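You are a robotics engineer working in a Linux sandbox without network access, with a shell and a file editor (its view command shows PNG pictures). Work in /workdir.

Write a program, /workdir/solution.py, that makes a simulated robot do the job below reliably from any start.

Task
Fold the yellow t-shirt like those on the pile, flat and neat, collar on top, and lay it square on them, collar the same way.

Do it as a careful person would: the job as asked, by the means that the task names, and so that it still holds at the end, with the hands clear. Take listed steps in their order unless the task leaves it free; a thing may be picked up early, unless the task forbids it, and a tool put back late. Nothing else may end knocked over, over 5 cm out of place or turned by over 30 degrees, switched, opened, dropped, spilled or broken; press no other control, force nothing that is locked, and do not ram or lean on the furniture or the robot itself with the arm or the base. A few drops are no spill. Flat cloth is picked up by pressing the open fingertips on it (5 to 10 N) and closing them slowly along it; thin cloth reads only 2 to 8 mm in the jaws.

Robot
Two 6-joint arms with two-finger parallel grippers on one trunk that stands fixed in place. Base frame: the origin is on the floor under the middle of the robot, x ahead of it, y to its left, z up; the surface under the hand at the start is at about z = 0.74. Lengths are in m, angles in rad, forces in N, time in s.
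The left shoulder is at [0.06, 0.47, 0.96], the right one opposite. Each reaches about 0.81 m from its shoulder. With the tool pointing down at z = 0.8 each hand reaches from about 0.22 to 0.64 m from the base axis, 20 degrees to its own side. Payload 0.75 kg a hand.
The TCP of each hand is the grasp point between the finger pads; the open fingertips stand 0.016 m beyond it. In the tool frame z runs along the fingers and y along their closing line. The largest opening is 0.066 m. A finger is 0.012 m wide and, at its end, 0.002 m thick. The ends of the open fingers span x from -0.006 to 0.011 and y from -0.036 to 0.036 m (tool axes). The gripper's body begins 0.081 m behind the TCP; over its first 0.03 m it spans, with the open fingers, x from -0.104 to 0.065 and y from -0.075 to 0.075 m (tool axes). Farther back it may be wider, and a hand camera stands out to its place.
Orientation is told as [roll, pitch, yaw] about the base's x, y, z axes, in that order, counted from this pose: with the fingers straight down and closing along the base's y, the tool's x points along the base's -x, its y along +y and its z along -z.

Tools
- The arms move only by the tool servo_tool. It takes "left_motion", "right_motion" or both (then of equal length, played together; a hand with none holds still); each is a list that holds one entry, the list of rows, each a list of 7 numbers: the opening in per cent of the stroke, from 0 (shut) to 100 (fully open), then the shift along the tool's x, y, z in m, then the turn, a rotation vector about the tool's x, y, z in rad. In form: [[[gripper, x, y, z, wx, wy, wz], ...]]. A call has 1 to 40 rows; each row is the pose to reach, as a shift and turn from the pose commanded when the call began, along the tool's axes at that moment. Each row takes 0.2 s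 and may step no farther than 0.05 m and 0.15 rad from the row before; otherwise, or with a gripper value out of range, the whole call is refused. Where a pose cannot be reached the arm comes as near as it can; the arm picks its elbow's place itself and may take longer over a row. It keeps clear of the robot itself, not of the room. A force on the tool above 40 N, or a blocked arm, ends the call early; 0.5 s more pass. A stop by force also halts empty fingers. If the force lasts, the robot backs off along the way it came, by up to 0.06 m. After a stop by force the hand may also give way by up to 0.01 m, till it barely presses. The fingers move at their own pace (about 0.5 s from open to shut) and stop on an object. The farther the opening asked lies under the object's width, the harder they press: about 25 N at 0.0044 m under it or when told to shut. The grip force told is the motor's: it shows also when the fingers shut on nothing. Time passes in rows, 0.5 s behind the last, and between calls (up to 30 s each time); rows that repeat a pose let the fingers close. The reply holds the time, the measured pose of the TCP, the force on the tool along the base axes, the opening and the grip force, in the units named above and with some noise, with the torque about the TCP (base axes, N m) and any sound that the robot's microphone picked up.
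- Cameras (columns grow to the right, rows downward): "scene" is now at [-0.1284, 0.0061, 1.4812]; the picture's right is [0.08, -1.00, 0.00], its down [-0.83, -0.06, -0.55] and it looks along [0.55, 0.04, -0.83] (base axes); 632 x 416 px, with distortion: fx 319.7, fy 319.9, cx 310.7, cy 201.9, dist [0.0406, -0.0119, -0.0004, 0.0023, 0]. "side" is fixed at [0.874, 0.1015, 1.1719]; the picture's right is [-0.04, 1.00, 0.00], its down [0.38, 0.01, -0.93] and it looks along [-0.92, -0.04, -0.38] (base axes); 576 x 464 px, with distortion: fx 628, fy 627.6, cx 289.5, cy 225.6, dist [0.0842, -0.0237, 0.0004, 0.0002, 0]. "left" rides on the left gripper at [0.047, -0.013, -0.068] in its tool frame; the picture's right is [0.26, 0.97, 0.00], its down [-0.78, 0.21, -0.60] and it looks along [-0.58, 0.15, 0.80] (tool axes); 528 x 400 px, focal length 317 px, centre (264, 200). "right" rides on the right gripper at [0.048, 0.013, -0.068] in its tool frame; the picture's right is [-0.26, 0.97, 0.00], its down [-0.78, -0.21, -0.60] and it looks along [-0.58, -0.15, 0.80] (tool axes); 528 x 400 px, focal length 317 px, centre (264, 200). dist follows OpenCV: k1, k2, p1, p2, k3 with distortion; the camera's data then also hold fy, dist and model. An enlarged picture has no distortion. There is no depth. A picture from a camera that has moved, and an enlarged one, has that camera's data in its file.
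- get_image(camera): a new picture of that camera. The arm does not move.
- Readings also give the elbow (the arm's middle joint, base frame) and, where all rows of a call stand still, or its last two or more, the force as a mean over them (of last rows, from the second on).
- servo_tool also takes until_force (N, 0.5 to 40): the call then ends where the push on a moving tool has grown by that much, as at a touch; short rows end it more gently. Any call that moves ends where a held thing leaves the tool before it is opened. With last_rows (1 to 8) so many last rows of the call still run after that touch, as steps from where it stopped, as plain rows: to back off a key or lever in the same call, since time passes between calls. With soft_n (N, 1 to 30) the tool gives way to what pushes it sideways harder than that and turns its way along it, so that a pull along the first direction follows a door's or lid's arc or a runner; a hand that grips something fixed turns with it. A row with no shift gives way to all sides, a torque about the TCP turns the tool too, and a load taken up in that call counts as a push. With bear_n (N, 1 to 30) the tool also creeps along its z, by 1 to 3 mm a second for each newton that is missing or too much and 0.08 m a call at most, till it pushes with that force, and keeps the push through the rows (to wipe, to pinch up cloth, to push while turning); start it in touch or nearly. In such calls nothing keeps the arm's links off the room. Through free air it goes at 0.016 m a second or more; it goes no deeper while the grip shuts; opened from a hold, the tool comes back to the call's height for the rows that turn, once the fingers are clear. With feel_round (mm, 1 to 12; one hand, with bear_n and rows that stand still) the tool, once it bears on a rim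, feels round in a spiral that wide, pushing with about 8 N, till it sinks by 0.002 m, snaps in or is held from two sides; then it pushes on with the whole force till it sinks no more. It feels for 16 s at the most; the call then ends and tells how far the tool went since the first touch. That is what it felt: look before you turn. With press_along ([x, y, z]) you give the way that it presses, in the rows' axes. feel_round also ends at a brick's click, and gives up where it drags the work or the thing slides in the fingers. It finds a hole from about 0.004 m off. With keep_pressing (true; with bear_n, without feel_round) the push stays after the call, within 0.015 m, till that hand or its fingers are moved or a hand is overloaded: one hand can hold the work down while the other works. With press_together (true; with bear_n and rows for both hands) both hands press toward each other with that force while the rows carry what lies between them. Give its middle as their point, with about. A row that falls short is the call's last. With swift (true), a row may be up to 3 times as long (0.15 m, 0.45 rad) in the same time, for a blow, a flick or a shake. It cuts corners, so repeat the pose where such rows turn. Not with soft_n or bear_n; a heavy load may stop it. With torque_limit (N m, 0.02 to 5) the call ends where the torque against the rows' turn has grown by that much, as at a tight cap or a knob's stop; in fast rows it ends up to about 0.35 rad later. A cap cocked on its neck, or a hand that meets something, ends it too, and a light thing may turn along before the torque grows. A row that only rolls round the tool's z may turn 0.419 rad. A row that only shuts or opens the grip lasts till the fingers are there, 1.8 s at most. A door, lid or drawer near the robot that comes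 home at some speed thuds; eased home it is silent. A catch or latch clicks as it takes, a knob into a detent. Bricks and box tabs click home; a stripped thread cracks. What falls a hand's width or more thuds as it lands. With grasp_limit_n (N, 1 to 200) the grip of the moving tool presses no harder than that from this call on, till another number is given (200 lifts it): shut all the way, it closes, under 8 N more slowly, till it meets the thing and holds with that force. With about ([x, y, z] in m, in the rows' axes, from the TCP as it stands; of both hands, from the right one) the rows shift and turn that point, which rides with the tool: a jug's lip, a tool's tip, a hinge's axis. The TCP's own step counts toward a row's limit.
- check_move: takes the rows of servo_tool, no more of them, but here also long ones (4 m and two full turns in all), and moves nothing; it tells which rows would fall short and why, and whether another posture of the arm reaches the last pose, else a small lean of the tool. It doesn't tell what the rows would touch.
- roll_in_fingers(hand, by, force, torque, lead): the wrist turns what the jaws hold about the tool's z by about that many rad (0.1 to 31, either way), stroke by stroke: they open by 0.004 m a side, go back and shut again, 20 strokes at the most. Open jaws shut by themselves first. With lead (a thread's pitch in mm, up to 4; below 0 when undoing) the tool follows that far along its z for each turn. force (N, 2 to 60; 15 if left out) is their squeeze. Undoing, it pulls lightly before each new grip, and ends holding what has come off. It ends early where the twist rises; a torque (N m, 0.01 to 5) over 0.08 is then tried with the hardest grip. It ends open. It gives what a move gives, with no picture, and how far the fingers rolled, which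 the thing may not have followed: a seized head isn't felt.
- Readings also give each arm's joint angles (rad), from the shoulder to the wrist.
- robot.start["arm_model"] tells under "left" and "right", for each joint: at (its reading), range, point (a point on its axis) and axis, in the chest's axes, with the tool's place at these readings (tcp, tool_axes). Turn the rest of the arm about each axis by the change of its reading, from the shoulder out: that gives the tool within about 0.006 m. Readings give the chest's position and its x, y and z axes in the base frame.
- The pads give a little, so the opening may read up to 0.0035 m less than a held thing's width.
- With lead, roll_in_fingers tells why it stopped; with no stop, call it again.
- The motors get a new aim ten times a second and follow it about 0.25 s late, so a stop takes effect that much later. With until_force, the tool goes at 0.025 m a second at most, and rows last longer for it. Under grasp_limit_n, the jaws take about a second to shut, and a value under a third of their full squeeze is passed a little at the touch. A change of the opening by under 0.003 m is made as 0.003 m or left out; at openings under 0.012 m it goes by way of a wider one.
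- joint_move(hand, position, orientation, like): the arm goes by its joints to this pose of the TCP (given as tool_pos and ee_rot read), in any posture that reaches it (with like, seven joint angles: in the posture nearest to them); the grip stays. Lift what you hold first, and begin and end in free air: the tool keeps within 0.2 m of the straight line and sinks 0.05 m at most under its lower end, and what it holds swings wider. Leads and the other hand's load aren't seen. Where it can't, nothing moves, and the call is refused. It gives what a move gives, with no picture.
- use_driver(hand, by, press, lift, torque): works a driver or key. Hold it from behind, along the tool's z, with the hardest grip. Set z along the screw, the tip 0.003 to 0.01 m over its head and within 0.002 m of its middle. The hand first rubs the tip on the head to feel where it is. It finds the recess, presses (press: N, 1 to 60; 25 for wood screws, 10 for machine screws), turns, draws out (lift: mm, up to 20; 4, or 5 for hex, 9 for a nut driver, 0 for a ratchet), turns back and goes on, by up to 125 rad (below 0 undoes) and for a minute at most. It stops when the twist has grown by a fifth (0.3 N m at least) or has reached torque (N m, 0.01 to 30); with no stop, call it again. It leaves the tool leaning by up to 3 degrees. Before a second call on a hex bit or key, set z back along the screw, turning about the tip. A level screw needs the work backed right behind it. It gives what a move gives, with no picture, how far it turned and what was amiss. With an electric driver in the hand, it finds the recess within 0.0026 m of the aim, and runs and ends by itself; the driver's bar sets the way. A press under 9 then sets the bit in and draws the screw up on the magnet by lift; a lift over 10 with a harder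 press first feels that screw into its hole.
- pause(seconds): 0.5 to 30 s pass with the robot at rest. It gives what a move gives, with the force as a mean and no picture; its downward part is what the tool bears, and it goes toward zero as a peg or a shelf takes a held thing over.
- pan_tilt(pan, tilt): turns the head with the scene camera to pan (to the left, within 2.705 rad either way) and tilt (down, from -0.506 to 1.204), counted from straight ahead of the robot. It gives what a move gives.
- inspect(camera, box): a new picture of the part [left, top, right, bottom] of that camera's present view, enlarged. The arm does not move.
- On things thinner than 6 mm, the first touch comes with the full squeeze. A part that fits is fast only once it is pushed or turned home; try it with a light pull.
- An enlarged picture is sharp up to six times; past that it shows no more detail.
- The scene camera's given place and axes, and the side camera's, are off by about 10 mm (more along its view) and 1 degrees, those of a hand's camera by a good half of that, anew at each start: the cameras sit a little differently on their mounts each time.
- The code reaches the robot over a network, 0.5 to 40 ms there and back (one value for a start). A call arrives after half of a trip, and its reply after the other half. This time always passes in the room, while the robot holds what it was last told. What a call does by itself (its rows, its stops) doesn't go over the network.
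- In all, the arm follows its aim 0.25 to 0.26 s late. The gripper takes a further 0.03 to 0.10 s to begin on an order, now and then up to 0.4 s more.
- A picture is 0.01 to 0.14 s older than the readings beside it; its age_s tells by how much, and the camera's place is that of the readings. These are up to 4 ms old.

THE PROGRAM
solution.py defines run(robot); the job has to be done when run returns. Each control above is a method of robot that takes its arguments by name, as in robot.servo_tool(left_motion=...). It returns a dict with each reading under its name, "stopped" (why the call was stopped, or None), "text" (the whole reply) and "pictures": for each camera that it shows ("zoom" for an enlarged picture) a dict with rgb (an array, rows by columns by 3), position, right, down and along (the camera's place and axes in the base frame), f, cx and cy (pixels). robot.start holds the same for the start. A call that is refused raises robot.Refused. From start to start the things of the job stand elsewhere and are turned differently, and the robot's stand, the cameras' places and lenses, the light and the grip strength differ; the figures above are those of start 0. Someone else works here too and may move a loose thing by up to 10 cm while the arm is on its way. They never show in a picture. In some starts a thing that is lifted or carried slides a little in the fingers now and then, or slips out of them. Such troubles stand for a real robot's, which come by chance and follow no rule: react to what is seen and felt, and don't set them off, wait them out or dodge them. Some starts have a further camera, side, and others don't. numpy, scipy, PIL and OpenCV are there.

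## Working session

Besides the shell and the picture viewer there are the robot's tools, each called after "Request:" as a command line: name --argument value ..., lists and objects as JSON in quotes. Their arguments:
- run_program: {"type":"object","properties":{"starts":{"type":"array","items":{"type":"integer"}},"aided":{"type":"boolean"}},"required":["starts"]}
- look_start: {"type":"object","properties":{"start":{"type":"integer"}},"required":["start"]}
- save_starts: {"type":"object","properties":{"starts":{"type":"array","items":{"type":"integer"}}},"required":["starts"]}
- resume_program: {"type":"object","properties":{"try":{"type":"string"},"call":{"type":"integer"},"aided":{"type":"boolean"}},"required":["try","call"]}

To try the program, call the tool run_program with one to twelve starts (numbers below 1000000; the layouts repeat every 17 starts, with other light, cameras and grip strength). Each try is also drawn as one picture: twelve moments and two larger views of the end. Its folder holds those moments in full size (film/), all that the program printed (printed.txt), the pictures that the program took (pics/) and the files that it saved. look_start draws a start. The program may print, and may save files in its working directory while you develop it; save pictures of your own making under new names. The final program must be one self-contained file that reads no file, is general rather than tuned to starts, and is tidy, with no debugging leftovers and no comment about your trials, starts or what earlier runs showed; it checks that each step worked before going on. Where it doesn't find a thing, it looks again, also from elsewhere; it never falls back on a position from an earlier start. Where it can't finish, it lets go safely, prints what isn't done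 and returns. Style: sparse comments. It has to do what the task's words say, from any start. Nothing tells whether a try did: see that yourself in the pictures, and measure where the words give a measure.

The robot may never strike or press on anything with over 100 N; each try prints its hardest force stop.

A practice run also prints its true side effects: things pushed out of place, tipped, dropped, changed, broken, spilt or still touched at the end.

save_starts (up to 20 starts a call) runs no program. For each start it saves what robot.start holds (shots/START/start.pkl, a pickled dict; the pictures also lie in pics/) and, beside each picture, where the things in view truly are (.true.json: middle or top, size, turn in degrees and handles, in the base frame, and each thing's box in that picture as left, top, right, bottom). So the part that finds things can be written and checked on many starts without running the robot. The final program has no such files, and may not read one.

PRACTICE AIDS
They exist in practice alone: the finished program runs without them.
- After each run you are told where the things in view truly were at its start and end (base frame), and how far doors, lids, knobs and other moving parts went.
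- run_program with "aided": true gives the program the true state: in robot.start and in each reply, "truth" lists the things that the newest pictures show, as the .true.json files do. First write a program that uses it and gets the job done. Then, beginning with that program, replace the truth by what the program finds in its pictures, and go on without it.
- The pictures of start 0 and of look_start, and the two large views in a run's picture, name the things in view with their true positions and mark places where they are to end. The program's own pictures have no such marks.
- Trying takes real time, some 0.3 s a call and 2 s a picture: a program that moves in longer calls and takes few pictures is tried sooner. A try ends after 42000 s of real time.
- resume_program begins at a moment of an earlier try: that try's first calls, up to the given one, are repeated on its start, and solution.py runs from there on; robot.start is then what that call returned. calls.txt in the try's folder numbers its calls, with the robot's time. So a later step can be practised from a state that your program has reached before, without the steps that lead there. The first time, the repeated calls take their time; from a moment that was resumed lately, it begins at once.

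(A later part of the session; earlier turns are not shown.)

View /workdir/dev/s.png

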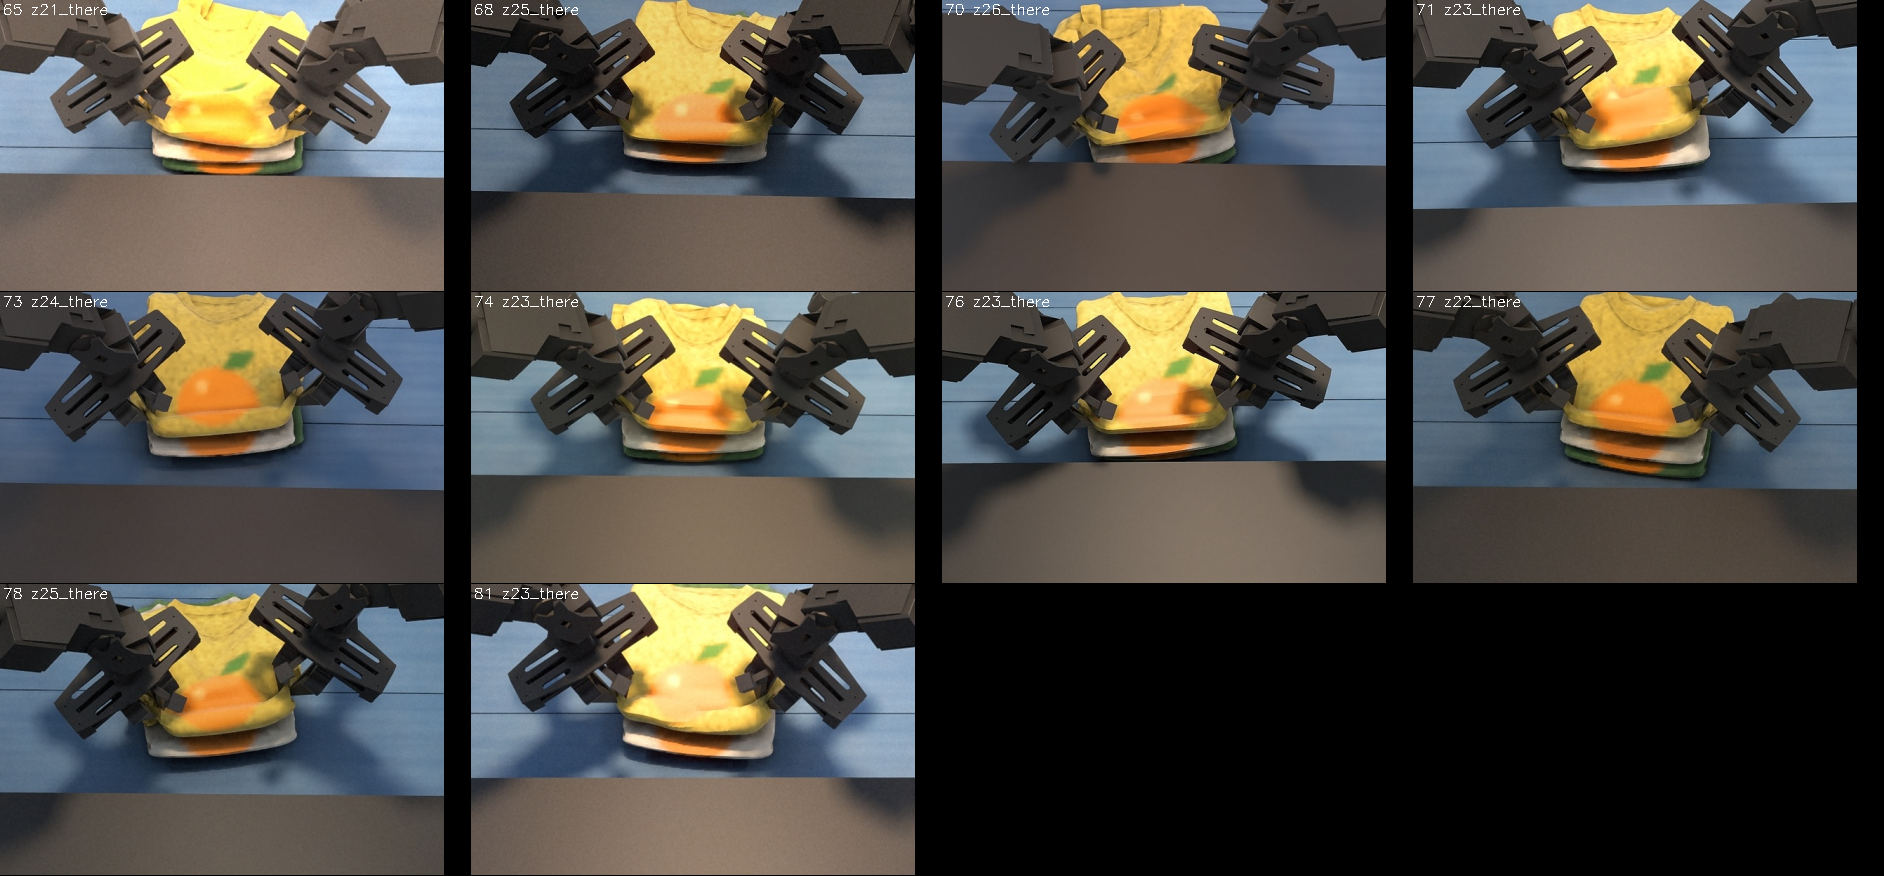

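```bash
cd /workdir/dev; wc -l core.py e1.py see.py shape.py act.py push.py job.py; cat core.py
```

```text
  207 core.py
   54 e1.py
  245 see.py
  140 shape.py
  214 act.py
   84 push.py
  499 job.py
 1443 total
import cv2
import numpy as np
from scipy.optimize import least_squares
from scipy.spatial import cKDTree
from scipy.spatial.transform import Rotation as Rot

HANDS = ('left', 'right')
SIDE = {'left': 1.0, 'right': -1.0}
DOWN = np.diag([-1.0, 1.0, -1.0])
TABLE = 0.74
PILE_TOP = TABLE + 0.042


class Setback(Exception):
    """A step has not worked."""


def A(*v):
    return np.array(v, float)


def unit(v):
    v = np.asarray(v, float)
    return v / (np.linalg.norm(v) + 1e-12)


def heading(v):
    return np.arctan2(v[1], v[0])


def way(angle):
    return A(np.cos(angle), np.sin(angle))


def wrap(angle):
    return (angle + np.pi) % (2 * np.pi) - np.pi


def turn(v):
    return Rot.from_rotvec(v).as_matrix()


def tool(yaw=0.0, lean=(0.0, 0.0)):
    """Fingers down, turned by yaw, then their tips leaned toward the level vector lean (rad)."""
    return turn([lean[1], -lean[0], 0]) @ turn([0, 0, yaw]) @ DOWN


def edge_tool(h, yaw, tilt, roll=0.0):
    """Fingers tilted from the hand's own side across the heading yaw, one above the other unless rolled."""
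    return tool(yaw + roll, tilt * way(yaw - SIDE[h] * np.pi / 2))


def project(cam, pts):
    q = np.asarray(pts, float) - cam['position']
    z = q @ cam['along']
    x, y = q @ cam['right'] / z, q @ cam['down'] / z
    if cam.get('dist') is not None:
        k1, k2, p1, p2, k3 = cam['dist']
        r = np.minimum(x * x + y * y, 2.5)
        g = 1 + r * (k1 + r * (k2 + r * k3))
        x, y = x * g + 2 * p1 * x * y + p2 * (r + 2 * x * x), y * g + p1 * (r + 2 * y * y) + 2 * p2 * x * y
    return np.stack([cam['f'] * x + cam['cx'], cam.get('fy', cam['f']) * y + cam['cy']], -1)


def rays(cam, px):
    px = np.asarray(px, float)
    K = np.array([[cam['f'], 0, cam['cx']], [0, cam.get('fy', cam['f']), cam['cy']], [0, 0, 1]])
    d = cam.get('dist')
    n = cv2.undistortPoints(px.reshape(-1, 1, 2), K, None if d is None else np.asarray(d, float)).reshape(px.shape)
    return n[..., :1] * cam['right'] + n[..., 1:] * cam['down'] + cam['along']


def on_plane(cam, px, z):
    d = rays(cam, px)
    return cam['position'] + d * ((z - cam['position'][2]) / d[..., 2:])


def slack(h, p, R):
    """How far (m) the wrist stays inside the arm's reach at this tool pose."""
    w = p - 0.2 * R[:, 2] - A(0.06, 0.47 * SIDE[h], 0.96)
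    droop = max(0.0, 0.16 - np.arctan2(w[2], np.hypot(w[0], w[1])))
    return min(0.588, 0.6 * np.cos(droop)) - np.linalg.norm(w)


def outward(h, p):
    return unit(p[:2] - A(0.06, 0.47 * SIDE[h]))


def in_reach(h, p, R):
    """R, leaned away from the shoulder by as little as brings p into reach."""
    if slack(h, p, R) >= 0:
        return R
    out = unit(p - A(0.06, 0.47 * SIDE[h], 0.96))
    axis = unit(np.cross(R[:, 2], out))
    lo, hi = 0.0, np.arccos(np.clip(R[:, 2] @ out, -1, 1))
    for _ in range(12):
        mid = (lo + hi) / 2
        lo, hi = (lo, mid) if slack(h, p, turn(axis * mid) @ R) >= 0 else (mid, hi)
    return turn(axis * hi) @ R


BODY = np.array([[0.075, 0.03, -0.055], [0.075, -0.03, -0.055], [-0.104, 0.03, -0.081], [-0.104, -0.03, -0.081],
                 [0.02, 0.075, -0.081], [0.02, -0.075, -0.081], [-0.04, 0.075, -0.081], [-0.04, -0.075, -0.081],
                 [0, 0.04, 0.016], [0, -0.04, 0.016]])


def platform_gap(p, R):
    q = p + BODY @ R.T
    return np.maximum(q[:, 0] - 0.185, q[:, 2] - 0.845).min()


def pinch_pose(h, xy, yaw, z=TABLE):
    """TCP pose with both fingertips level on xy, turned as nearly to yaw as the reach allows."""
    home = heading(outward(h, xy))
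    yaw = home + (yaw - home + np.pi / 2) % np.pi - np.pi / 2
    best = None
    for dy in sorted(np.arange(-2.4, 2.41, 0.08), key=abs):
        y = yaw + dy
        if abs(y - home) > 1.9 or (best and best[0] < abs(dy)):
            continue
        for lean in sorted(np.arange(-0.45, 0.76, 0.05), key=abs):
            R = tool(y, lean * way(y))
            p = A(xy[0], xy[1], z + 0.008 * abs(np.sin(lean))) - 0.016 * R[:, 2]
            s = min(slack(h, p, R), slack(h, p + A(0, 0, 0.05), R), platform_gap(p, R))
            cost = abs(dy) + abs(lean) * 0.8 + 100 * max(0, -s)
            if best is None or cost < best[0]:
                best = (cost, p, R)
            if s >= 0:
                break
    return best[1:]


def pinch_yaw(h, xy, yaw):
    R = pinch_pose(h, xy, yaw)[1]
    return heading([R[1, 1], -R[0, 1]])


class Arms:
    def __init__(self, robot):
        self.robot = robot
        self.r = robot.start
        self.cmd = {h: self.pose(h) for h in HANDS}
        self.grip = {h: 100.0 for h in HANDS}

    def pose(self, h):
        return np.array(self.r[h + '_tool_pos']), Rot.from_euler('xyz', self.r[h + '_ee_rot']).as_matrix() @ DOWN

    def pos(self, h):
        return np.array(self.r[h + '_tool_pos'])

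    def astray(self, h):
        p, R = self.pose(h)
        return np.linalg.norm(p - self.cmd[h][0]) > 0.03 or Rot.from_matrix(R.T @ self.cmd[h][1]).magnitude() > 0.08

    def play(self, paths, **kw):
        """paths: hand -> equally long lists of (position, rotation, opening)."""
        while all(paths.values()):
            rows = {h: np.array([[g, *self.cmd[h][1].T @ (p - self.cmd[h][0]), *Rot.from_matrix(self.cmd[h][1].T @ R).as_rotvec()]
                                 for p, R, g in path[:40]]) for h, path in paths.items()}
            n = min(np.r_[np.linalg.norm(r[:, 4:], axis=1) > 2.6, True].argmax() for r in rows.values())
            began = self.r['t']
            self.r = self.robot.servo_tool(**{h + '_motion': [r[:n].tolist()] for h, r in rows.items()}, **kw)
            for h, path in paths.items():
                self.cmd[h], self.grip[h] = path[n - 1][:2], path[n - 1][2]
            paths = {h: path[n:] for h, path in paths.items()}
            if self.r['t'] - began < 0.2 * n + 0.4 and not self.r['stopped']: log('SHORT', n, self.r['t'] - began, self.r['text'], [k for k in self.r])  #D
            if self.r['stopped'] or self.r['t'] - began < 0.2 * n + 0.4:
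                for h in paths:
                    self.cmd[h] = self.pose(h)
                return False
        return True

    def go(self, legs, step=0.047, **kw):
        """legs: list of {hand: (position, rotation, opening)}; None keeps a value. A leg may hold 'step' or 'rows'."""
        if isinstance(legs, dict):
            legs = [legs]
        hands = [h for h in HANDS if any(h in leg for leg in legs)]
        now = {h: (*self.cmd[h], self.grip[h]) for h in hands}
        paths = {h: [] for h in hands}
        spin = 0.42 if kw.get('swift') else 0.14
        for leg in legs:
            to = {h: tuple(n if v is None else v for v, n in zip((*leg.get(h, ()), None, None, None), now[h])) for h in hands}
            w = {h: Rot.from_matrix(now[h][1].T @ to[h][1]).as_rotvec() for h in hands}

            def at(h, t):
                p = now[h][0] + t * (to[h][0] - now[h][0])
                return p, in_reach(h, p, now[h][1] @ turn(t * w[h])), now[h][2] + t * (to[h][2] - now[h][2])

            ts = np.linspace(0, 1, 25)
            cost = np.full(24, leg.get('rows', 1) / 24.0)
            for h in hands:
                fine = [at(h, t) for t in ts]
                fine[0] = now[h]
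                ang = Rot.from_matrix([u[1].T @ v[1] for u, v in zip(fine, fine[1:])]).magnitude()
                cost = np.maximum(cost, np.maximum(ang / leg.get('spin', spin), np.linalg.norm(to[h][0] - now[h][0]) / 24 / leg.get('step', step)))
            total = np.r_[0, np.cumsum(cost)]
            n = int(np.ceil(total[-1] - 1e-6))
            for h in hands:
                for t in np.interp(np.arange(1, n + 1) / n * total[-1], total, ts):
                    p, R, g = at(h, t)
                    last = paths[h][-1][1] if paths[h] else self.cmd[h][1]
                    v = Rot.from_matrix(last.T @ R).as_rotvec()
                    if np.linalg.norm(v) > spin * 1.05:
                        R = last @ turn(unit(v) * spin * 1.05)
                    paths[h].append((p, R, g))
            now = {h: paths[h][-1] for h in hands}
        return self.play(paths, **kw)
```

```bash
cd /workdir/dev; cat job.py
```

```text
class Spreader(Hands):
    """From a heap to a shirt that lies flat and face down, its collar toward the robot."""

    def look(self, z=TABLE + 0.006):
        view = self.eyes.seek(lambda: self.eyes.shirt(z), 'yellow shirt')
        keep(self, view, sys._getframe(1).f_code.co_name)  #D
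        return view

    def find_pile(self):
        self.pile = self.eyes.seek(self.eyes.pile, 'pile').frame
        return self.pile

    def take_ends(self, view, ends, hover=0.04):
        self.pinch({h: (view.hold(h, xy, 0.016), heading(view.outward(xy))) for h, xy in ends.items()}, view.centre, hover=hover)

    def share(self, view, ends):
        """Gives each hand one of two points, or None where they are out of reach."""
        for left, right in (sorted(ends, key=lambda p: -p[1]), sorted(ends, key=lambda p: p[1])):
            hands = {'left': left, 'right': right}
            if left[1] > right[1] - 0.03 and np.linalg.norm(left - right) > 0.21 and \
                    all(np.linalg.norm(view.hold(h, xy) - xy) < 0.05 for h, xy in hands.items()):
                return hands

    def draw_out(self, view, point):
        """Hangs the shirt from one point and draws it out to the left; the hand keeps hold."""
        self.take_ends(view, {'left': point}, 0.07)
        start, end = A(0.33, -0.12), A(0.46, min(0.42, self.eyes.left_edge - 0.1))
        R = tool(self.yaw['left'])
        self.carry([{'left': (lift(start + A(0.03, 0.08), 1.2), R), 'step': 0.08}, {'left': (lift(start, 1.31), R), 'step': 0.06},
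                    {'left': (None,), 'rows': 2}] +
                   [{'left': (lift(xy, z), R), 'step': 0.07} for xy, z in trail(start, end, 1.3, TABLE + 0.03)], swift=True)

    def lay_out(self, drop):
        """Stretches the shirt between the hands and lays it down toward the robot."""
        rim = A([0.27, -0.28], [0.33, -0.26], [0.39, -0.21], [0.45, -0.18], [0.56, -0.17])
        y = next((y for y in np.arange(0.0, 0.1, 0.005) if gap_to(self.pile, rim + A(0, y)).min() > 0.011), 0.1)
        top = TABLE + drop + 0.03
        span = self.hold_up(A(0.53, y + 0.02), top, 0.56) + 0.005
        far, near = A(0.62, y), A(0.27, y)
        self.carry([self.pair(far, top - 0.03, span)] + [self.pair(xy, z, span) for xy, z in trail(far, near, top - 0.03, TABLE + 0.008)],
                   step=0.06, swift=True)
        self.ends = [self.tip(h) for h in HANDS]
        self.let_go()

    def front_faces_me(self):
        mid = (self.arms.pos('left') + self.arms.pos('right')) / 2
        chest = mid + np.array([[(0, y, z) for y in np.arange(-0.12, 0.12, RES)] for z in np.arange(-0.38, -0.18, RES)])
        cam = self.eyes.zoom(chest.reshape(-1, 3))
        im = cv2.remap(cam['rgb'], project(self.eyes.fixed(cam), chest).astype(np.float32), None, cv2.INTER_LINEAR).astype(np.float32)
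        cv2.imwrite('hanging%02d.png' % N[0], im[:, :, ::-1]); log('leaf', leaf_in(im, ~near_to(~colours(im)[0], 5)).sum())  #D
        return leaf_in(im, ~near_to(~colours(im)[0], 5)).sum() > 25

    def lane(self):
        """Start and end of the line along which the shirt is laid, slanted as far as keeps it off the pile."""
        for s in np.arange(0, 1.01, 0.05):
            near, far = A(0.205, 0.15 * s), A(0.655, 0.035 * s)
            if gap_to(self.pile, Frame(far - 0.405 * unit(far - near), heading(near - far))(RIM * (1, 0.9))).min() > 0.008:
                break
        return near, far

    def free_sleeves(self, y, span):
        """Lays the top of the hanging shirt on its back and peels it off, so that the sleeves hang on the side that will lie up."""
        down_and_up = (0.58, 0.44), (0.45, 0.315), (0.33, 0.18), (0.28, 0.11), (0.28, 0.11), (0.34, 0.2), (0.46, 0.33), (0.54, 0.45)
        self.carry([self.pair(A(x, y), TABLE + z, span) for x, z in down_and_up[:4]], step=0.06, swift=True); shot(self, 'reversed')  #D
        down_and_up = down_and_up[5:]  #D
        self.carry([self.pair(A(x, y), TABLE + z, span) for x, z in down_and_up], step=0.06, swift=True)
        shot(self, 'peeled')  #D

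    def lay_by_hem(self, view, corners, may_turn=True):
        """Hangs the shirt by its hem corners and lays it face down, hem away, still held; turns it round first if need be."""
        along = heading(corners['left'] - corners['right'])
        holds = {}
        for h, xy in corners.items():
            yaw = pinch_yaw(h, view.hold(h, xy), along)
            holds[h] = view.hold(h, xy, 0.012, yaw, 0.015), yaw
        self.pinch(holds, view.centre, opening=0.03)
        near, far = self.lane()
        top = TABLE + 0.44
        span = self.hold_up(A(0.45, near[1] / 2 + 0.02), top, 0.3) + 0.004
        face_up = view.leaf.sum() > 60 and min(xy[0] for xy in corners.values()) > view.centre[0] + 0.08
        if may_turn and (face_up or self.front_faces_me()):
            start, end = A(0.45, 0.2), A(0.39, -0.02)
            legs = [self.pair(start, top, span, 0.5)]
            legs += [self.pair(xy, z, span - 0.01, t) for (xy, z), t in zip(trail(start, end, top - 0.12, TABLE + 0.015), (1.0, 1.45, 1.7, 1.75))]
            self.carry(legs, step=0.06, swift=True)
            spots = {'left': self.tip('right'), 'right': self.tip('left')}
            self.let_go()
            view = self.look()
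            out = unit(spots['left'] - spots['right'])
            corners = {h: view.nearest(spots[h] + 0.04 * SIDE[h] * out + 0.03 * spin(-np.pi / 2) @ out) for h in HANDS}
            return self.lay_by_hem(view, corners, False)
        self.free_sleeves(near[1] / 2 + 0.02, span)
        slant = heading(far - near)
        self.carry([self.pair(near, top, span, slant), {**self.pair(near, top - 0.012, span, slant), 'rows': 2}] +
                   [self.pair(xy, z, span, slant) for xy, z in trail(near, far, top - 0.012, TABLE + 0.008)], step=0.055, swift=True)
        self.yaw = {h: self.yaw[h] + slant for h in HANDS}
        st(self.arms, 'laid')  #D

    def hem_corners(self, view):
        match = Match(view, BOTTOM)
        log('hem score', round(match.score, 2))  #D
        if match.score > 0.86:
            return self.share(view, [view.nearest(match.frame(HEM * (1, s) + A(-0.02, 0.02 * s))) for s in (1, -1)])

    def sleeve_ends(self, view):
        match, s = max(((Match(view, TOP & (RIM[:, 1] * s > 0.05)), s) for s in (1, -1)), key=lambda m: m[0].score)
        log('sleeve score', round(match.score, 2))  #D
        if match.score > 0.84:
            local = match.frame.local(view.edge)
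            other = view.edge[np.argmax(local @ A(0.5, -s) - 2 * np.maximum(-0.2 - local[:, 0], 0))]
            return self.share(view, [view.nearest(match.frame(CUFF * (1, s) + A(0, 0.02 * s))), other])

    def free_corner(self, view):
        """The corner that hung lowest between the last two holds, and how low."""
        depth = (view.edge - self.ends[0]) @ spin(np.pi / 2) @ unit(self.ends[1] - self.ends[0])
        return view.edge[abs(depth).argmax()], abs(depth).max()

    def next_corners(self, view):
        corner, depth = self.free_corner(view)
        ends = [view.nearest(p + 0.04 * unit(p - q)) for p, q in (self.ends, self.ends[::-1])]
        ends.sort(key=lambda p: abs(np.linalg.norm(p - corner) - 0.3))
        if depth > 0.16:
            return self.share(view, [corner, ends[0]]) or self.share(view, [corner, ends[1]])

    def loose_tip(self, view, done):
        tips = [t for t in view.tips() if np.linalg.norm(view.hold('left', t[1]) - t[1]) < 0.04] or [(0, view.centre, A(0, 0))]
        if done[-1:] in (['ends'], ['pair']):
            corner = self.free_corner(view)[0]
            return min(tips, key=lambda t: np.linalg.norm(t[1] - corner))[1]
        if done[-1:] == ['drawn']:
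            tips = sorted(tips, key=lambda t: -np.linalg.norm(t[1] - A(0.46, 0.42)))
            return tips[min(len(tips) - 1, int(done[-2:] == ['drawn'] * 2 and len(done) % 2 == 0))][1]
        return max(tips, key=lambda t: t[0] - 0.06 * t[2] @ outward('left', t[1]))[1]

    def lies_flat(self, view):
        match = Match(view, RIM[:, 0] > -0.35)
        collar = match.fit[YOKE].mean()
        log('flat score', round(match.score, 2), 'yoke', round(collar, 2), match.frame.origin.round(3), round(np.degrees(match.frame.angle)))  #D
        if match.score > 0.5 and collar > 0.7 and abs(match.frame.angle) > 2.7 and view.leaf.sum() < 15:
            return match.frame

    def spread(self):
        """Gives the flat shirt's frame; the hands still hold its hem corners."""
        done = []
        for _ in range(24):
            view = self.look()
            log(done)  #D
            if time.time() - T0 > GUARD: break  #D
            pile = self.eyes.pile(glance=True)
            self.pile = pile.frame if pile.found else self.pile
            hem = done[-3:] != ['hem'] * 3 and self.hem_corners(view)
            pair = done[-2:] != ['pair'] * 2 and (self.sleeve_ends(view) or done[-1:] == ['ends'] and self.next_corners(view))
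            try:
                if hem:
                    self.lay_by_hem(view, hem)
                    frame = self.lies_flat(self.look())
                    if frame:
                        return frame
                    self.let_go(50)
                    done.append('hem')
                elif pair:
                    self.take_ends(view, pair)
                    self.lay_out(0.42)
                    done.append('pair')
                else:
                    self.draw_out(view, self.loose_tip(view, done))
                    view = self.look()
                    end = view.farthest(self.tip('left'))
                    length = np.linalg.norm(end - self.tip('left'))
                    log('length', length)  #D
                    if length > 0.385 and np.linalg.norm(view.hold('right', end) - end) < 0.04:
                        self.take_ends(view, {'right': end})
                        self.lay_out(0.33)
                        done.append('ends')
                    else:
                        self.let_go()
                        done.append('drawn')
            except Setback:
                log('setback', sys.exc_info()[1])  #D
                self.put_down()
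        raise Setback('the shirt would not lie flat')

    def put_down(self):
        a = self.arms
        holding = [h for h in self.held if not self.empty(h) and a.cmd[h][0][2] > 0.87]
        if holding:
            a.go({h: self.place(h, A(0.38, 0.1 + 0.17 * SIDE[h]), TABLE + 0.06, tool()) for h in holding}, step=0.07, swift=True)
        self.let_go()


class Folder(Spreader):
    """From the flat shirt to a folded one, its fold toward the robot."""

    HALF_WIDTH = 0.083

    def arch(self, h, goal, height, drift=0.0):
        start = self.tip(h)
        self.carry([{h: self.place(h, start + t * (goal - start) + t ** 0.7 * drift, TABLE + 0.02 + up * height)}
                    for t, up in ((0.2, 0.75), (0.5, 1.0), (0.8, 0.7), (1.0, 0.2))], step=0.035)

    def turn_in(self, h, frame, to):
        """Lays what the hand holds on the shirt, this far from its middle line."""
        u, v = frame.local(self.tip(h))
        goal = frame(A(u + 0.003, -SIDE[h] * to))
        self.arch(h, goal, min(0.045, 0.5 * abs(abs(v) - to)))
        self.set_down({h: (goal, TABLE + 0.012, None)})
        self.let_go(40, hands=(h,))

    def take_side(self, h, view, frame, xy):
        """Pinches the cloth just inside its side at xy; gives the place held, along the shirt and out from its middle."""
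        yaw = pinch_yaw(h, view.hold(h, xy), frame.angle)
        self.pinch({h: (view.hold(h, xy, 0.01, yaw, 0.015), yaw)}, frame(frame.local(xy) * (0.95, 0)), opening=0.03, rise=0.01)
        return frame.local(self.tip(h)) * (1, -SIDE[h])

    def fold_flap(self, h, view, frame):
        """Takes the sleeve on the hand's side and folds that side in, drawing the side seam taut."""
        s, station, pull = -SIDE[h], -0.13, 0.015
        u, v = self.take_side(h, view, frame, frame(A(station, s * reach_out(view, frame, s, station))))
        to = 2 * self.HALF_WIDTH - v + 0.04
        self.arch(h, frame(A(u, s * to)), 0.25 * (v - to) + 0.016, pull * way(frame.angle))
        edge = reach_out(self.look(), frame, s, -0.062, 0.023)
        log('   flap from', round(u, 3), round(v, 3), 'at', frame.local(self.tip(h)).round(3), 'edge', round(edge, 3))  #D
        to = s * frame.local(self.tip(h))[1] - np.clip(2 * (edge + 0.003 - self.HALF_WIDTH), -0.008, 0.05)
        self.set_down({h: (frame(A(u + pull, s * to)), TABLE + 0.018, None)})
        self.let_go(45, frame(A(0, -0.01 * s)) - frame.origin)

    def fold_sides(self, frame):
        for h in HANDS:
            self.turn_in(h, frame, 2 * self.HALF_WIDTH - 0.129)
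        view = self.look()
        neck = Match(view, SHOULDERS, frame).frame.origin
        frame = Frame(neck, heading(neck - frame(A(-0.4, 0))))
        log('refit', frame.origin.round(3), round(np.degrees(frame.angle), 1))  #D
        self.profile(view, frame)  #D
        for h in HANDS:
            self.fold_flap(h, view, frame)
            view = self.look()
            self.profile(view, frame)  #D
        for _ in range(3):
            v = frame.local(view.edge)[:, 1]
            if abs(v).max() < self.HALF_WIDTH + 0.017:
                break
            h = 'right' if v[abs(v).argmax()] > 0 else 'left'
            log('tuck', h, frame.local(view.edge[abs(v).argmax()]).round(3))  #D
            out = self.take_side(h, view, frame, view.edge[abs(v).argmax()])[1]
            self.turn_in(h, frame, 2 * self.HALF_WIDTH - out - 0.005)
            view = self.look()
            self.profile(view, frame)  #D
        widths = [sum(reach_out(view, frame, s, u, 0.025) for s in (1, -1)) for u in np.arange(-0.025, -0.4, -0.05)]
        self.require(0.135 < min(widths) and max(widths) < 0.205, 'the sides are not folded evenly')
        return view, frame

    def profile(self, view, frame):  #D
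        for h in HANDS: log('   profile', h, [int(1000 * reach_out(view, frame, -SIDE[h], k, 0.025)) for k in np.arange(-0.025, -0.42, -0.05)])  #D

    def take_shoulders(self, view, frame):
        """Nips both edges of the strip below the collar; gives the points taken and how far the collar stands beyond them."""
        for attempt in range(3):
            u, v = frame.local(view.edge).T
            collar = u[abs(v) < 0.075].max()
            station = min(collar - 0.055, frame.local(A(0.275, frame.origin[1]))[0])
            edges = {h: frame(A(station, -SIDE[h] * reach_out(view, frame, -SIDE[h], station))) for h in HANDS}
            thinner = self.nip({h: (edges[h], way(frame.angle + SIDE[h] * np.pi / 2)) for h in HANDS}, 0.04 + 0.004 * attempt, 0.42, 0.008)
            close(self, 'nipped')  #D
            if thinner > (0.0025 if attempt < 2 else 0.001):
                return edges, collar - station
            self.unnip()
            view = self.look()
        raise Setback('the shoulders were not caught')

    def fold_half(self, view, frame):
        """Rolls the shoulders over in a low arc, which keeps the sleeves inside, and lays them on the hem."""
        edges, collar = self.take_shoulders(view, frame)
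        start, span = (edges['left'] + edges['right']) / 2, np.linalg.norm(edges['left'] - edges['right']) - 0.012
        yaw = wrap(frame.angle + np.pi)

        def leg(xy, z, rolled, ease=0.0):
            half = (span - ease) / 2 * way(yaw + np.pi / 2)
            z = min(z, 0.05 + (z - 0.05) * V('arc'))  #D
            return {'spin': 0.25, **{h: self.place(h, xy + SIDE[h] * half, TABLE + z, edge_tool(
                h, yaw + 0.15 * rolled * SIDE[h], 0.9 + 0.1 * rolled, 2.75 * rolled * SIDE[h])) for h in HANDS}}

        rise = (0.02, 0.055, 0.12, 0.012), (0.08, 0.09, 0.4), (0.17, 0.1, 0.65)
        self.carry([leg(start + x * way(yaw), *rest) for x, *rest in rise], step=0.04, swift=True)
        close(self, 'raised')  #D
        u, v = frame.local(self.look().edge).T
        end = u < u.min() + 0.04
        hem = np.median(u[end & (abs(v - v[end].mean()) < 0.05)]) if np.ptp(v[end]) > 0.08 else u.min()
        corners = v[u < hem + 0.05]
        goal = frame(A(hem - 0.045 + collar, (corners.min() + corners.max()) / 4))
        log('hem end', round(hem, 3), 'goal', goal.round(3), 'from', start.round(3), 'span', round(span, 3))  #D
        fall = (0.75, 0.085, 0.87), (0.97, 0.055, 1.0)
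        self.carry([leg(start + t * (goal - start), *rest) for t, *rest in fall] + [{**leg(goal, 0.026, 1.0), 'step': 0.025}], step=0.035, swift=True)
        st(self.arms, 'landed')  #D
        close(self, 'landed')  #D
        self.unclasp()

    def bundle(self, about, ground):
        bundle = Bundle(self.look(ground + 0.017), about)
        bundle.flaw()  #D
        return bundle

    def require(self, fine, flaw):
        """Starts the job afresh over a flaw, or notes it when no try is left."""
        if not fine:
            log('FLAW', flaw)  #D
            if self.tries_left:
                raise Setback(flaw)
            self.flaws.add(flaw)


class Job(Folder):
    """The folded shirt keeps its shape only between two hands, and only one reaches the pile.

    So the pile is slid up to the shirt, takes it on, and is slid back to its place."""

    def __init__(self, robot):
        super().__init__(robot)
        self.pile = self.home = None
        self.skew = {h: 0.0 for h in HANDS}
        self.tries_left = 0
        self.flaws = set()

    def push(self, h, tips, turns, leans):
        """Runs the open fingertips along this track, just above the table; gives whether they got to its end."""
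        a = self.arms
        run = np.r_[0, np.cumsum(np.linalg.norm(np.diff(tips, axis=0), axis=1))]
        marks = np.linspace(0, run[-1], int(run[-1] / 0.033) + 2)
        track = [A(*(np.interp(s, run, v) for v in (*tips.T, turns, leans))) for s in marks]
        twist = nearest_yaw(h, tips[4], turns[4]) - turns[4] - self.skew[h]

        def pose(k, z):
            R = tool(track[k][2] + twist, track[k][3] * way(track[k][2]))
            return lift(track[k][:2] - self.eyes.offset(h), z) - 0.016 * R[:, 2], R

        self.carry({h: (*pose(0, TABLE + 0.14), 100)}, step=0.1, swift=True)
        if self.eyes.has_moved(self.pile):
            log('PILE MOVED')  #D
            self.park((h,))
            return False
        self.home = self.home or self.pile
        self.touch_down({h: pose(0, TABLE)}, 100 * STROKE, 11, again=True)
        level = self.tip_height(h) + 0.007
        a.go({h: pose(0, level + 0.004)})
        k, snags, lag = 1, 0, 0.004 * way(turns[0]) @ outward(h, tips[0]) - 0.002
        log('   level', level.round(4), 'risen', self.tip_height(h).round(4))  #D
        while k < len(track) and snags < 4:
            free = a.go({h: pose(k, level - lag)}, step=0.034) and self.lag(h)[:2] @ way(track[k][2]) > -0.016
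            log('   seg' if free else 'JAM', k, self.tip(h).round(3), 'z', round(1000 * (self.tip_height(h) - level), 1), 'lag', (1000 * self.lag(h)).round(), 'F', a.r[h + '_force'], a.r['stopped'] or '')  #D
            if free:
                k, lag = k + 1, np.clip(self.lag(h)[2], -0.012, 0.006)
                level = max(level, self.tip_height(h) + 0.004) if a.r[h + '_force'][2] > 9.5 else level
            else:
                snags, level = snags + 1, level + 0.003
                a.go({h: (a.pos(h) + lift(-0.008 * way(track[k][2]), 0.01),)})
        close(self, 'pushed', (h,))  #D
        a.go([{h: (a.cmd[h][0] + lift(-back * way(track[k - 1][2]), up),)} for back, up in ((0.018, 0.004), (0.024, 0.1))])
        self.park((h,))
        self.pile = Frame(self.pile.origin, self.pile.angle + track[k - 1][2] - turns[0])
        return k == len(track)

    def slide_pile(self, find, goal, pushes, square):
        """Pushes the pile, which find() locates, until it lies at the goal; learns how each hand is turned from its reading."""
        self.pile = find()
        for _ in range(12):
            log('pile at', self.pile.origin.round(3), round(np.degrees(self.pile.angle)), 'goal', goal.origin.round(3), round(np.degrees(goal.angle)), self.skew)  #D
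            if np.linalg.norm(self.pile.origin - goal.origin) < 0.024 and abs(wrap(self.pile.angle - goal.angle)) < square:
                return True
            h, tips, turns, leans = pushes.first(self.pile, goal)
            whole = self.push(h, tips, turns, leans)
            meant, self.pile = self.pile.angle, find()
            if whole and np.linalg.norm(tips[-1] - tips[1]) > 0.07:
                self.skew[h] += 0.7 * np.clip(wrap(self.pile.angle - meant), -0.15, 0.15)
        return False

    def fetch_pile(self, bundle):
        frame = bundle.frame
        place = frame(A(-(bundle.size[0] + FOLDED[0]) / 2 - 0.036, 0))
        dock = Frame(np.maximum(place, (0.322 + 0.09 * abs(np.sin(frame.angle)), -1)), frame.angle)
        rim = frame(traced(BOX * bundle.size, 0.035)[0])
        if not self.slide_pile(self.find_pile, dock, Pushes(ANY_LEAN, rim[rim[:, 0] < frame.origin[0]]), 0.16):
            raise Setback('the pile would not slide up to the shirt')

    def take_fold(self, about):
        """Nips both corners of the fold; gives the bundle and the points held in its frame."""
        for attempt in range(3):
            bundle = self.bundle(about, TABLE)
            inward = {h: way(bundle.frame.angle - SIDE[h] * np.pi / 4) for h in HANDS}
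            corners = {h: bundle.edge[np.argsort(bundle.edge @ inward[h])[:8]].mean(0) for h in HANDS}
            thinner = self.nip({h: (corners[h], inward[h]) for h in HANDS}, 0.048 + 0.003 * attempt, 0.55, 0.012)
            close(self, 'corners')  #D
            if thinner > 0.003:
                return bundle, {h: bundle.frame.local(corners[h] + 0.012 * inward[h]) for h in HANDS}
            self.unnip()
        raise Setback('the fold was not caught')

    def draw_onto_pile(self, about):
        """Lifts the fold so high that the rest of the shirt only brushes over the pile, and lays it down square."""
        bundle, holds = self.take_fold(about)
        pile = self.eyes.pile()
        log('pile seen', pile.found and self.pile.local(pile.frame.origin).round(3))  #D
        if pile.found and np.linalg.norm(pile.frame.origin - self.pile.origin) > 0.02:
            self.pile = pile.frame
        start, shift = bundle.frame, self.pile(A(0.014, 0)) - bundle.frame.origin

        def poses(t, z):
            frame = Frame(start.origin + t * shift, start.angle + min(1, 1.5 * t) * wrap(self.pile.angle - start.angle))
            return {h: (frame(holds[h]), PILE_TOP + z, edge_tool(h, frame.angle + SIDE[h] * (np.pi / 4 - 0.2 * t), 0.55 - 0.3 * t)) for h in HANDS}

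        arc = (0.02, 0.02), (0.1, 0.065), (0.3, 0.1), (0.5, 0.12), (0.72, 0.12), (0.87, 0.08), (0.97, 0.04)
        arc = [(t, 0.04 + (z - 0.04) * V('high') if z > 0.04 else z) for t, z in arc]  #D
        for part in arc[:2], arc[2:]:
            self.carry([{h: self.place(h, *pose) for h, pose in poses(t, z).items()} for t, z in part], step=0.025)
            st(self.arms, 'towing')  #D
        self.set_down(poses(1.0, 0.022))
        close(self, 'there')  #D
        self.unnip()

    def stack(self, about):
        bundle = self.bundle(about, TABLE)
        shot(self, 'folded')  #D
        self.require(not bundle.flaw(), bundle.flaw())
        self.fetch_pile(bundle)
        self.draw_onto_pile(bundle.frame.angle)
        bundle = self.bundle(self.pile.angle, PILE_TOP)
        shot(self, 'stacked')  #D
        self.require(not bundle.flaw(), bundle.flaw())
        corners = self.pile.local(bundle.frame(BOX * bundle.size))
        log('on pile', self.pile.local(bundle.frame.origin).round(3), round(np.degrees(wrap(bundle.frame.angle - self.pile.angle))), 'corners', (corners - BOX * FOLDED).round(3).tolist())  #D
        self.require(abs(corners - BOX * FOLDED).max() < 0.023, 'the shirt does not lie square on the pile')
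        return bundle

    def return_pile(self, bundle):
        under = Frame(bundle.frame.local(self.pile.origin), self.pile.angle - bundle.frame.angle)

        def find():
            top = self.bundle(self.pile.angle, PILE_TOP).frame
            return Frame(top(under.origin), top.angle + under.angle)

        if self.home and not self.slide_pile(find, self.home, Pushes(FORWARD_LEAN), 0.22):
            self.flaws.add('the pile is not quite back in its place')
        shot(self, 'home')  #D

    def clear_up(self):
        """Lifts the shirt clear of the pile, if it lies on it, and puts the pile back."""
        view = self.look(PILE_TOP)
        for _ in range(3):
            gap = gap_to(self.pile, view.points)
            if (gap < -0.01).sum() < 300 or self.eyes.pile().found:
                break
            firm = (view.depth[view.mask] > 0.015) & reaches('left', view.points)
            on_top = firm & (gap < -0.03)
            i = np.argmax(view.points[:, 1] - 9 * ~on_top) if on_top.any() else np.argmax(gap - 9 * ~firm)
            self.pinch({'left': (view.points[i], 0.0)}, view.centre, hover=0.06, ground=PILE_TOP if on_top.any() else TABLE)
            self.carry([{'left': (lift(xy, z),)} for xy, z in ((view.points[i], 1.2), (A(0.45, 0.33), 1.2), (A(0.5, 0.36), 0.8))], step=0.06, swift=True)
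            self.let_go()
            view = self.look(PILE_TOP)
        if not self.slide_pile(self.find_pile, self.home, Pushes(ANY_LEAN, view.edge[::25]), 0.2):
            raise Setback('the pile would not slide back')
        self.home = None

    def do(self, tries=4):
        tries = V('tries')  #D
        self.calibrate()
        self.find_pile()
        log('pile', self.pile.origin, np.degrees(self.pile.angle))  #D
        for self.tries_left in reversed(range(tries)):
            try:
                view, frame = self.fold_sides(self.spread())
                self.fold_half(view, frame)
                bundle = self.stack(wrap(frame.angle + np.pi))
                break
            except Setback as why:
                log('FAILED', why)  #D
                print('Setback:', why)
                self.put_down()
                if self.home:
                    self.clear_up()
                if not self.tries_left:
                    raise
        self.return_pile(bundle)


GUARD = 4500  #D
def V(name): return {'tries': 1, 'arc': (1.0, 0.35)[VARIANT % 2], 'high': (1.0, 1.5)[VARIANT // 2 % 2]}[name]  #D


def run(robot):
    global VARIANT; VARIANT = layout(robot) if shirt(robot.start) else 2  #D
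    job = Job(robot)
    try:
        job.do()
    except (Setback, robot.Refused) as why:
        job.put_down()
        print('Not done: the shirt is not folded on the pile in its place;', why)
        return
    print('Not quite done: ' + '; '.join(sorted(job.flaws)) if job.flaws else 'Done: the folded shirt lies on the pile.')
```

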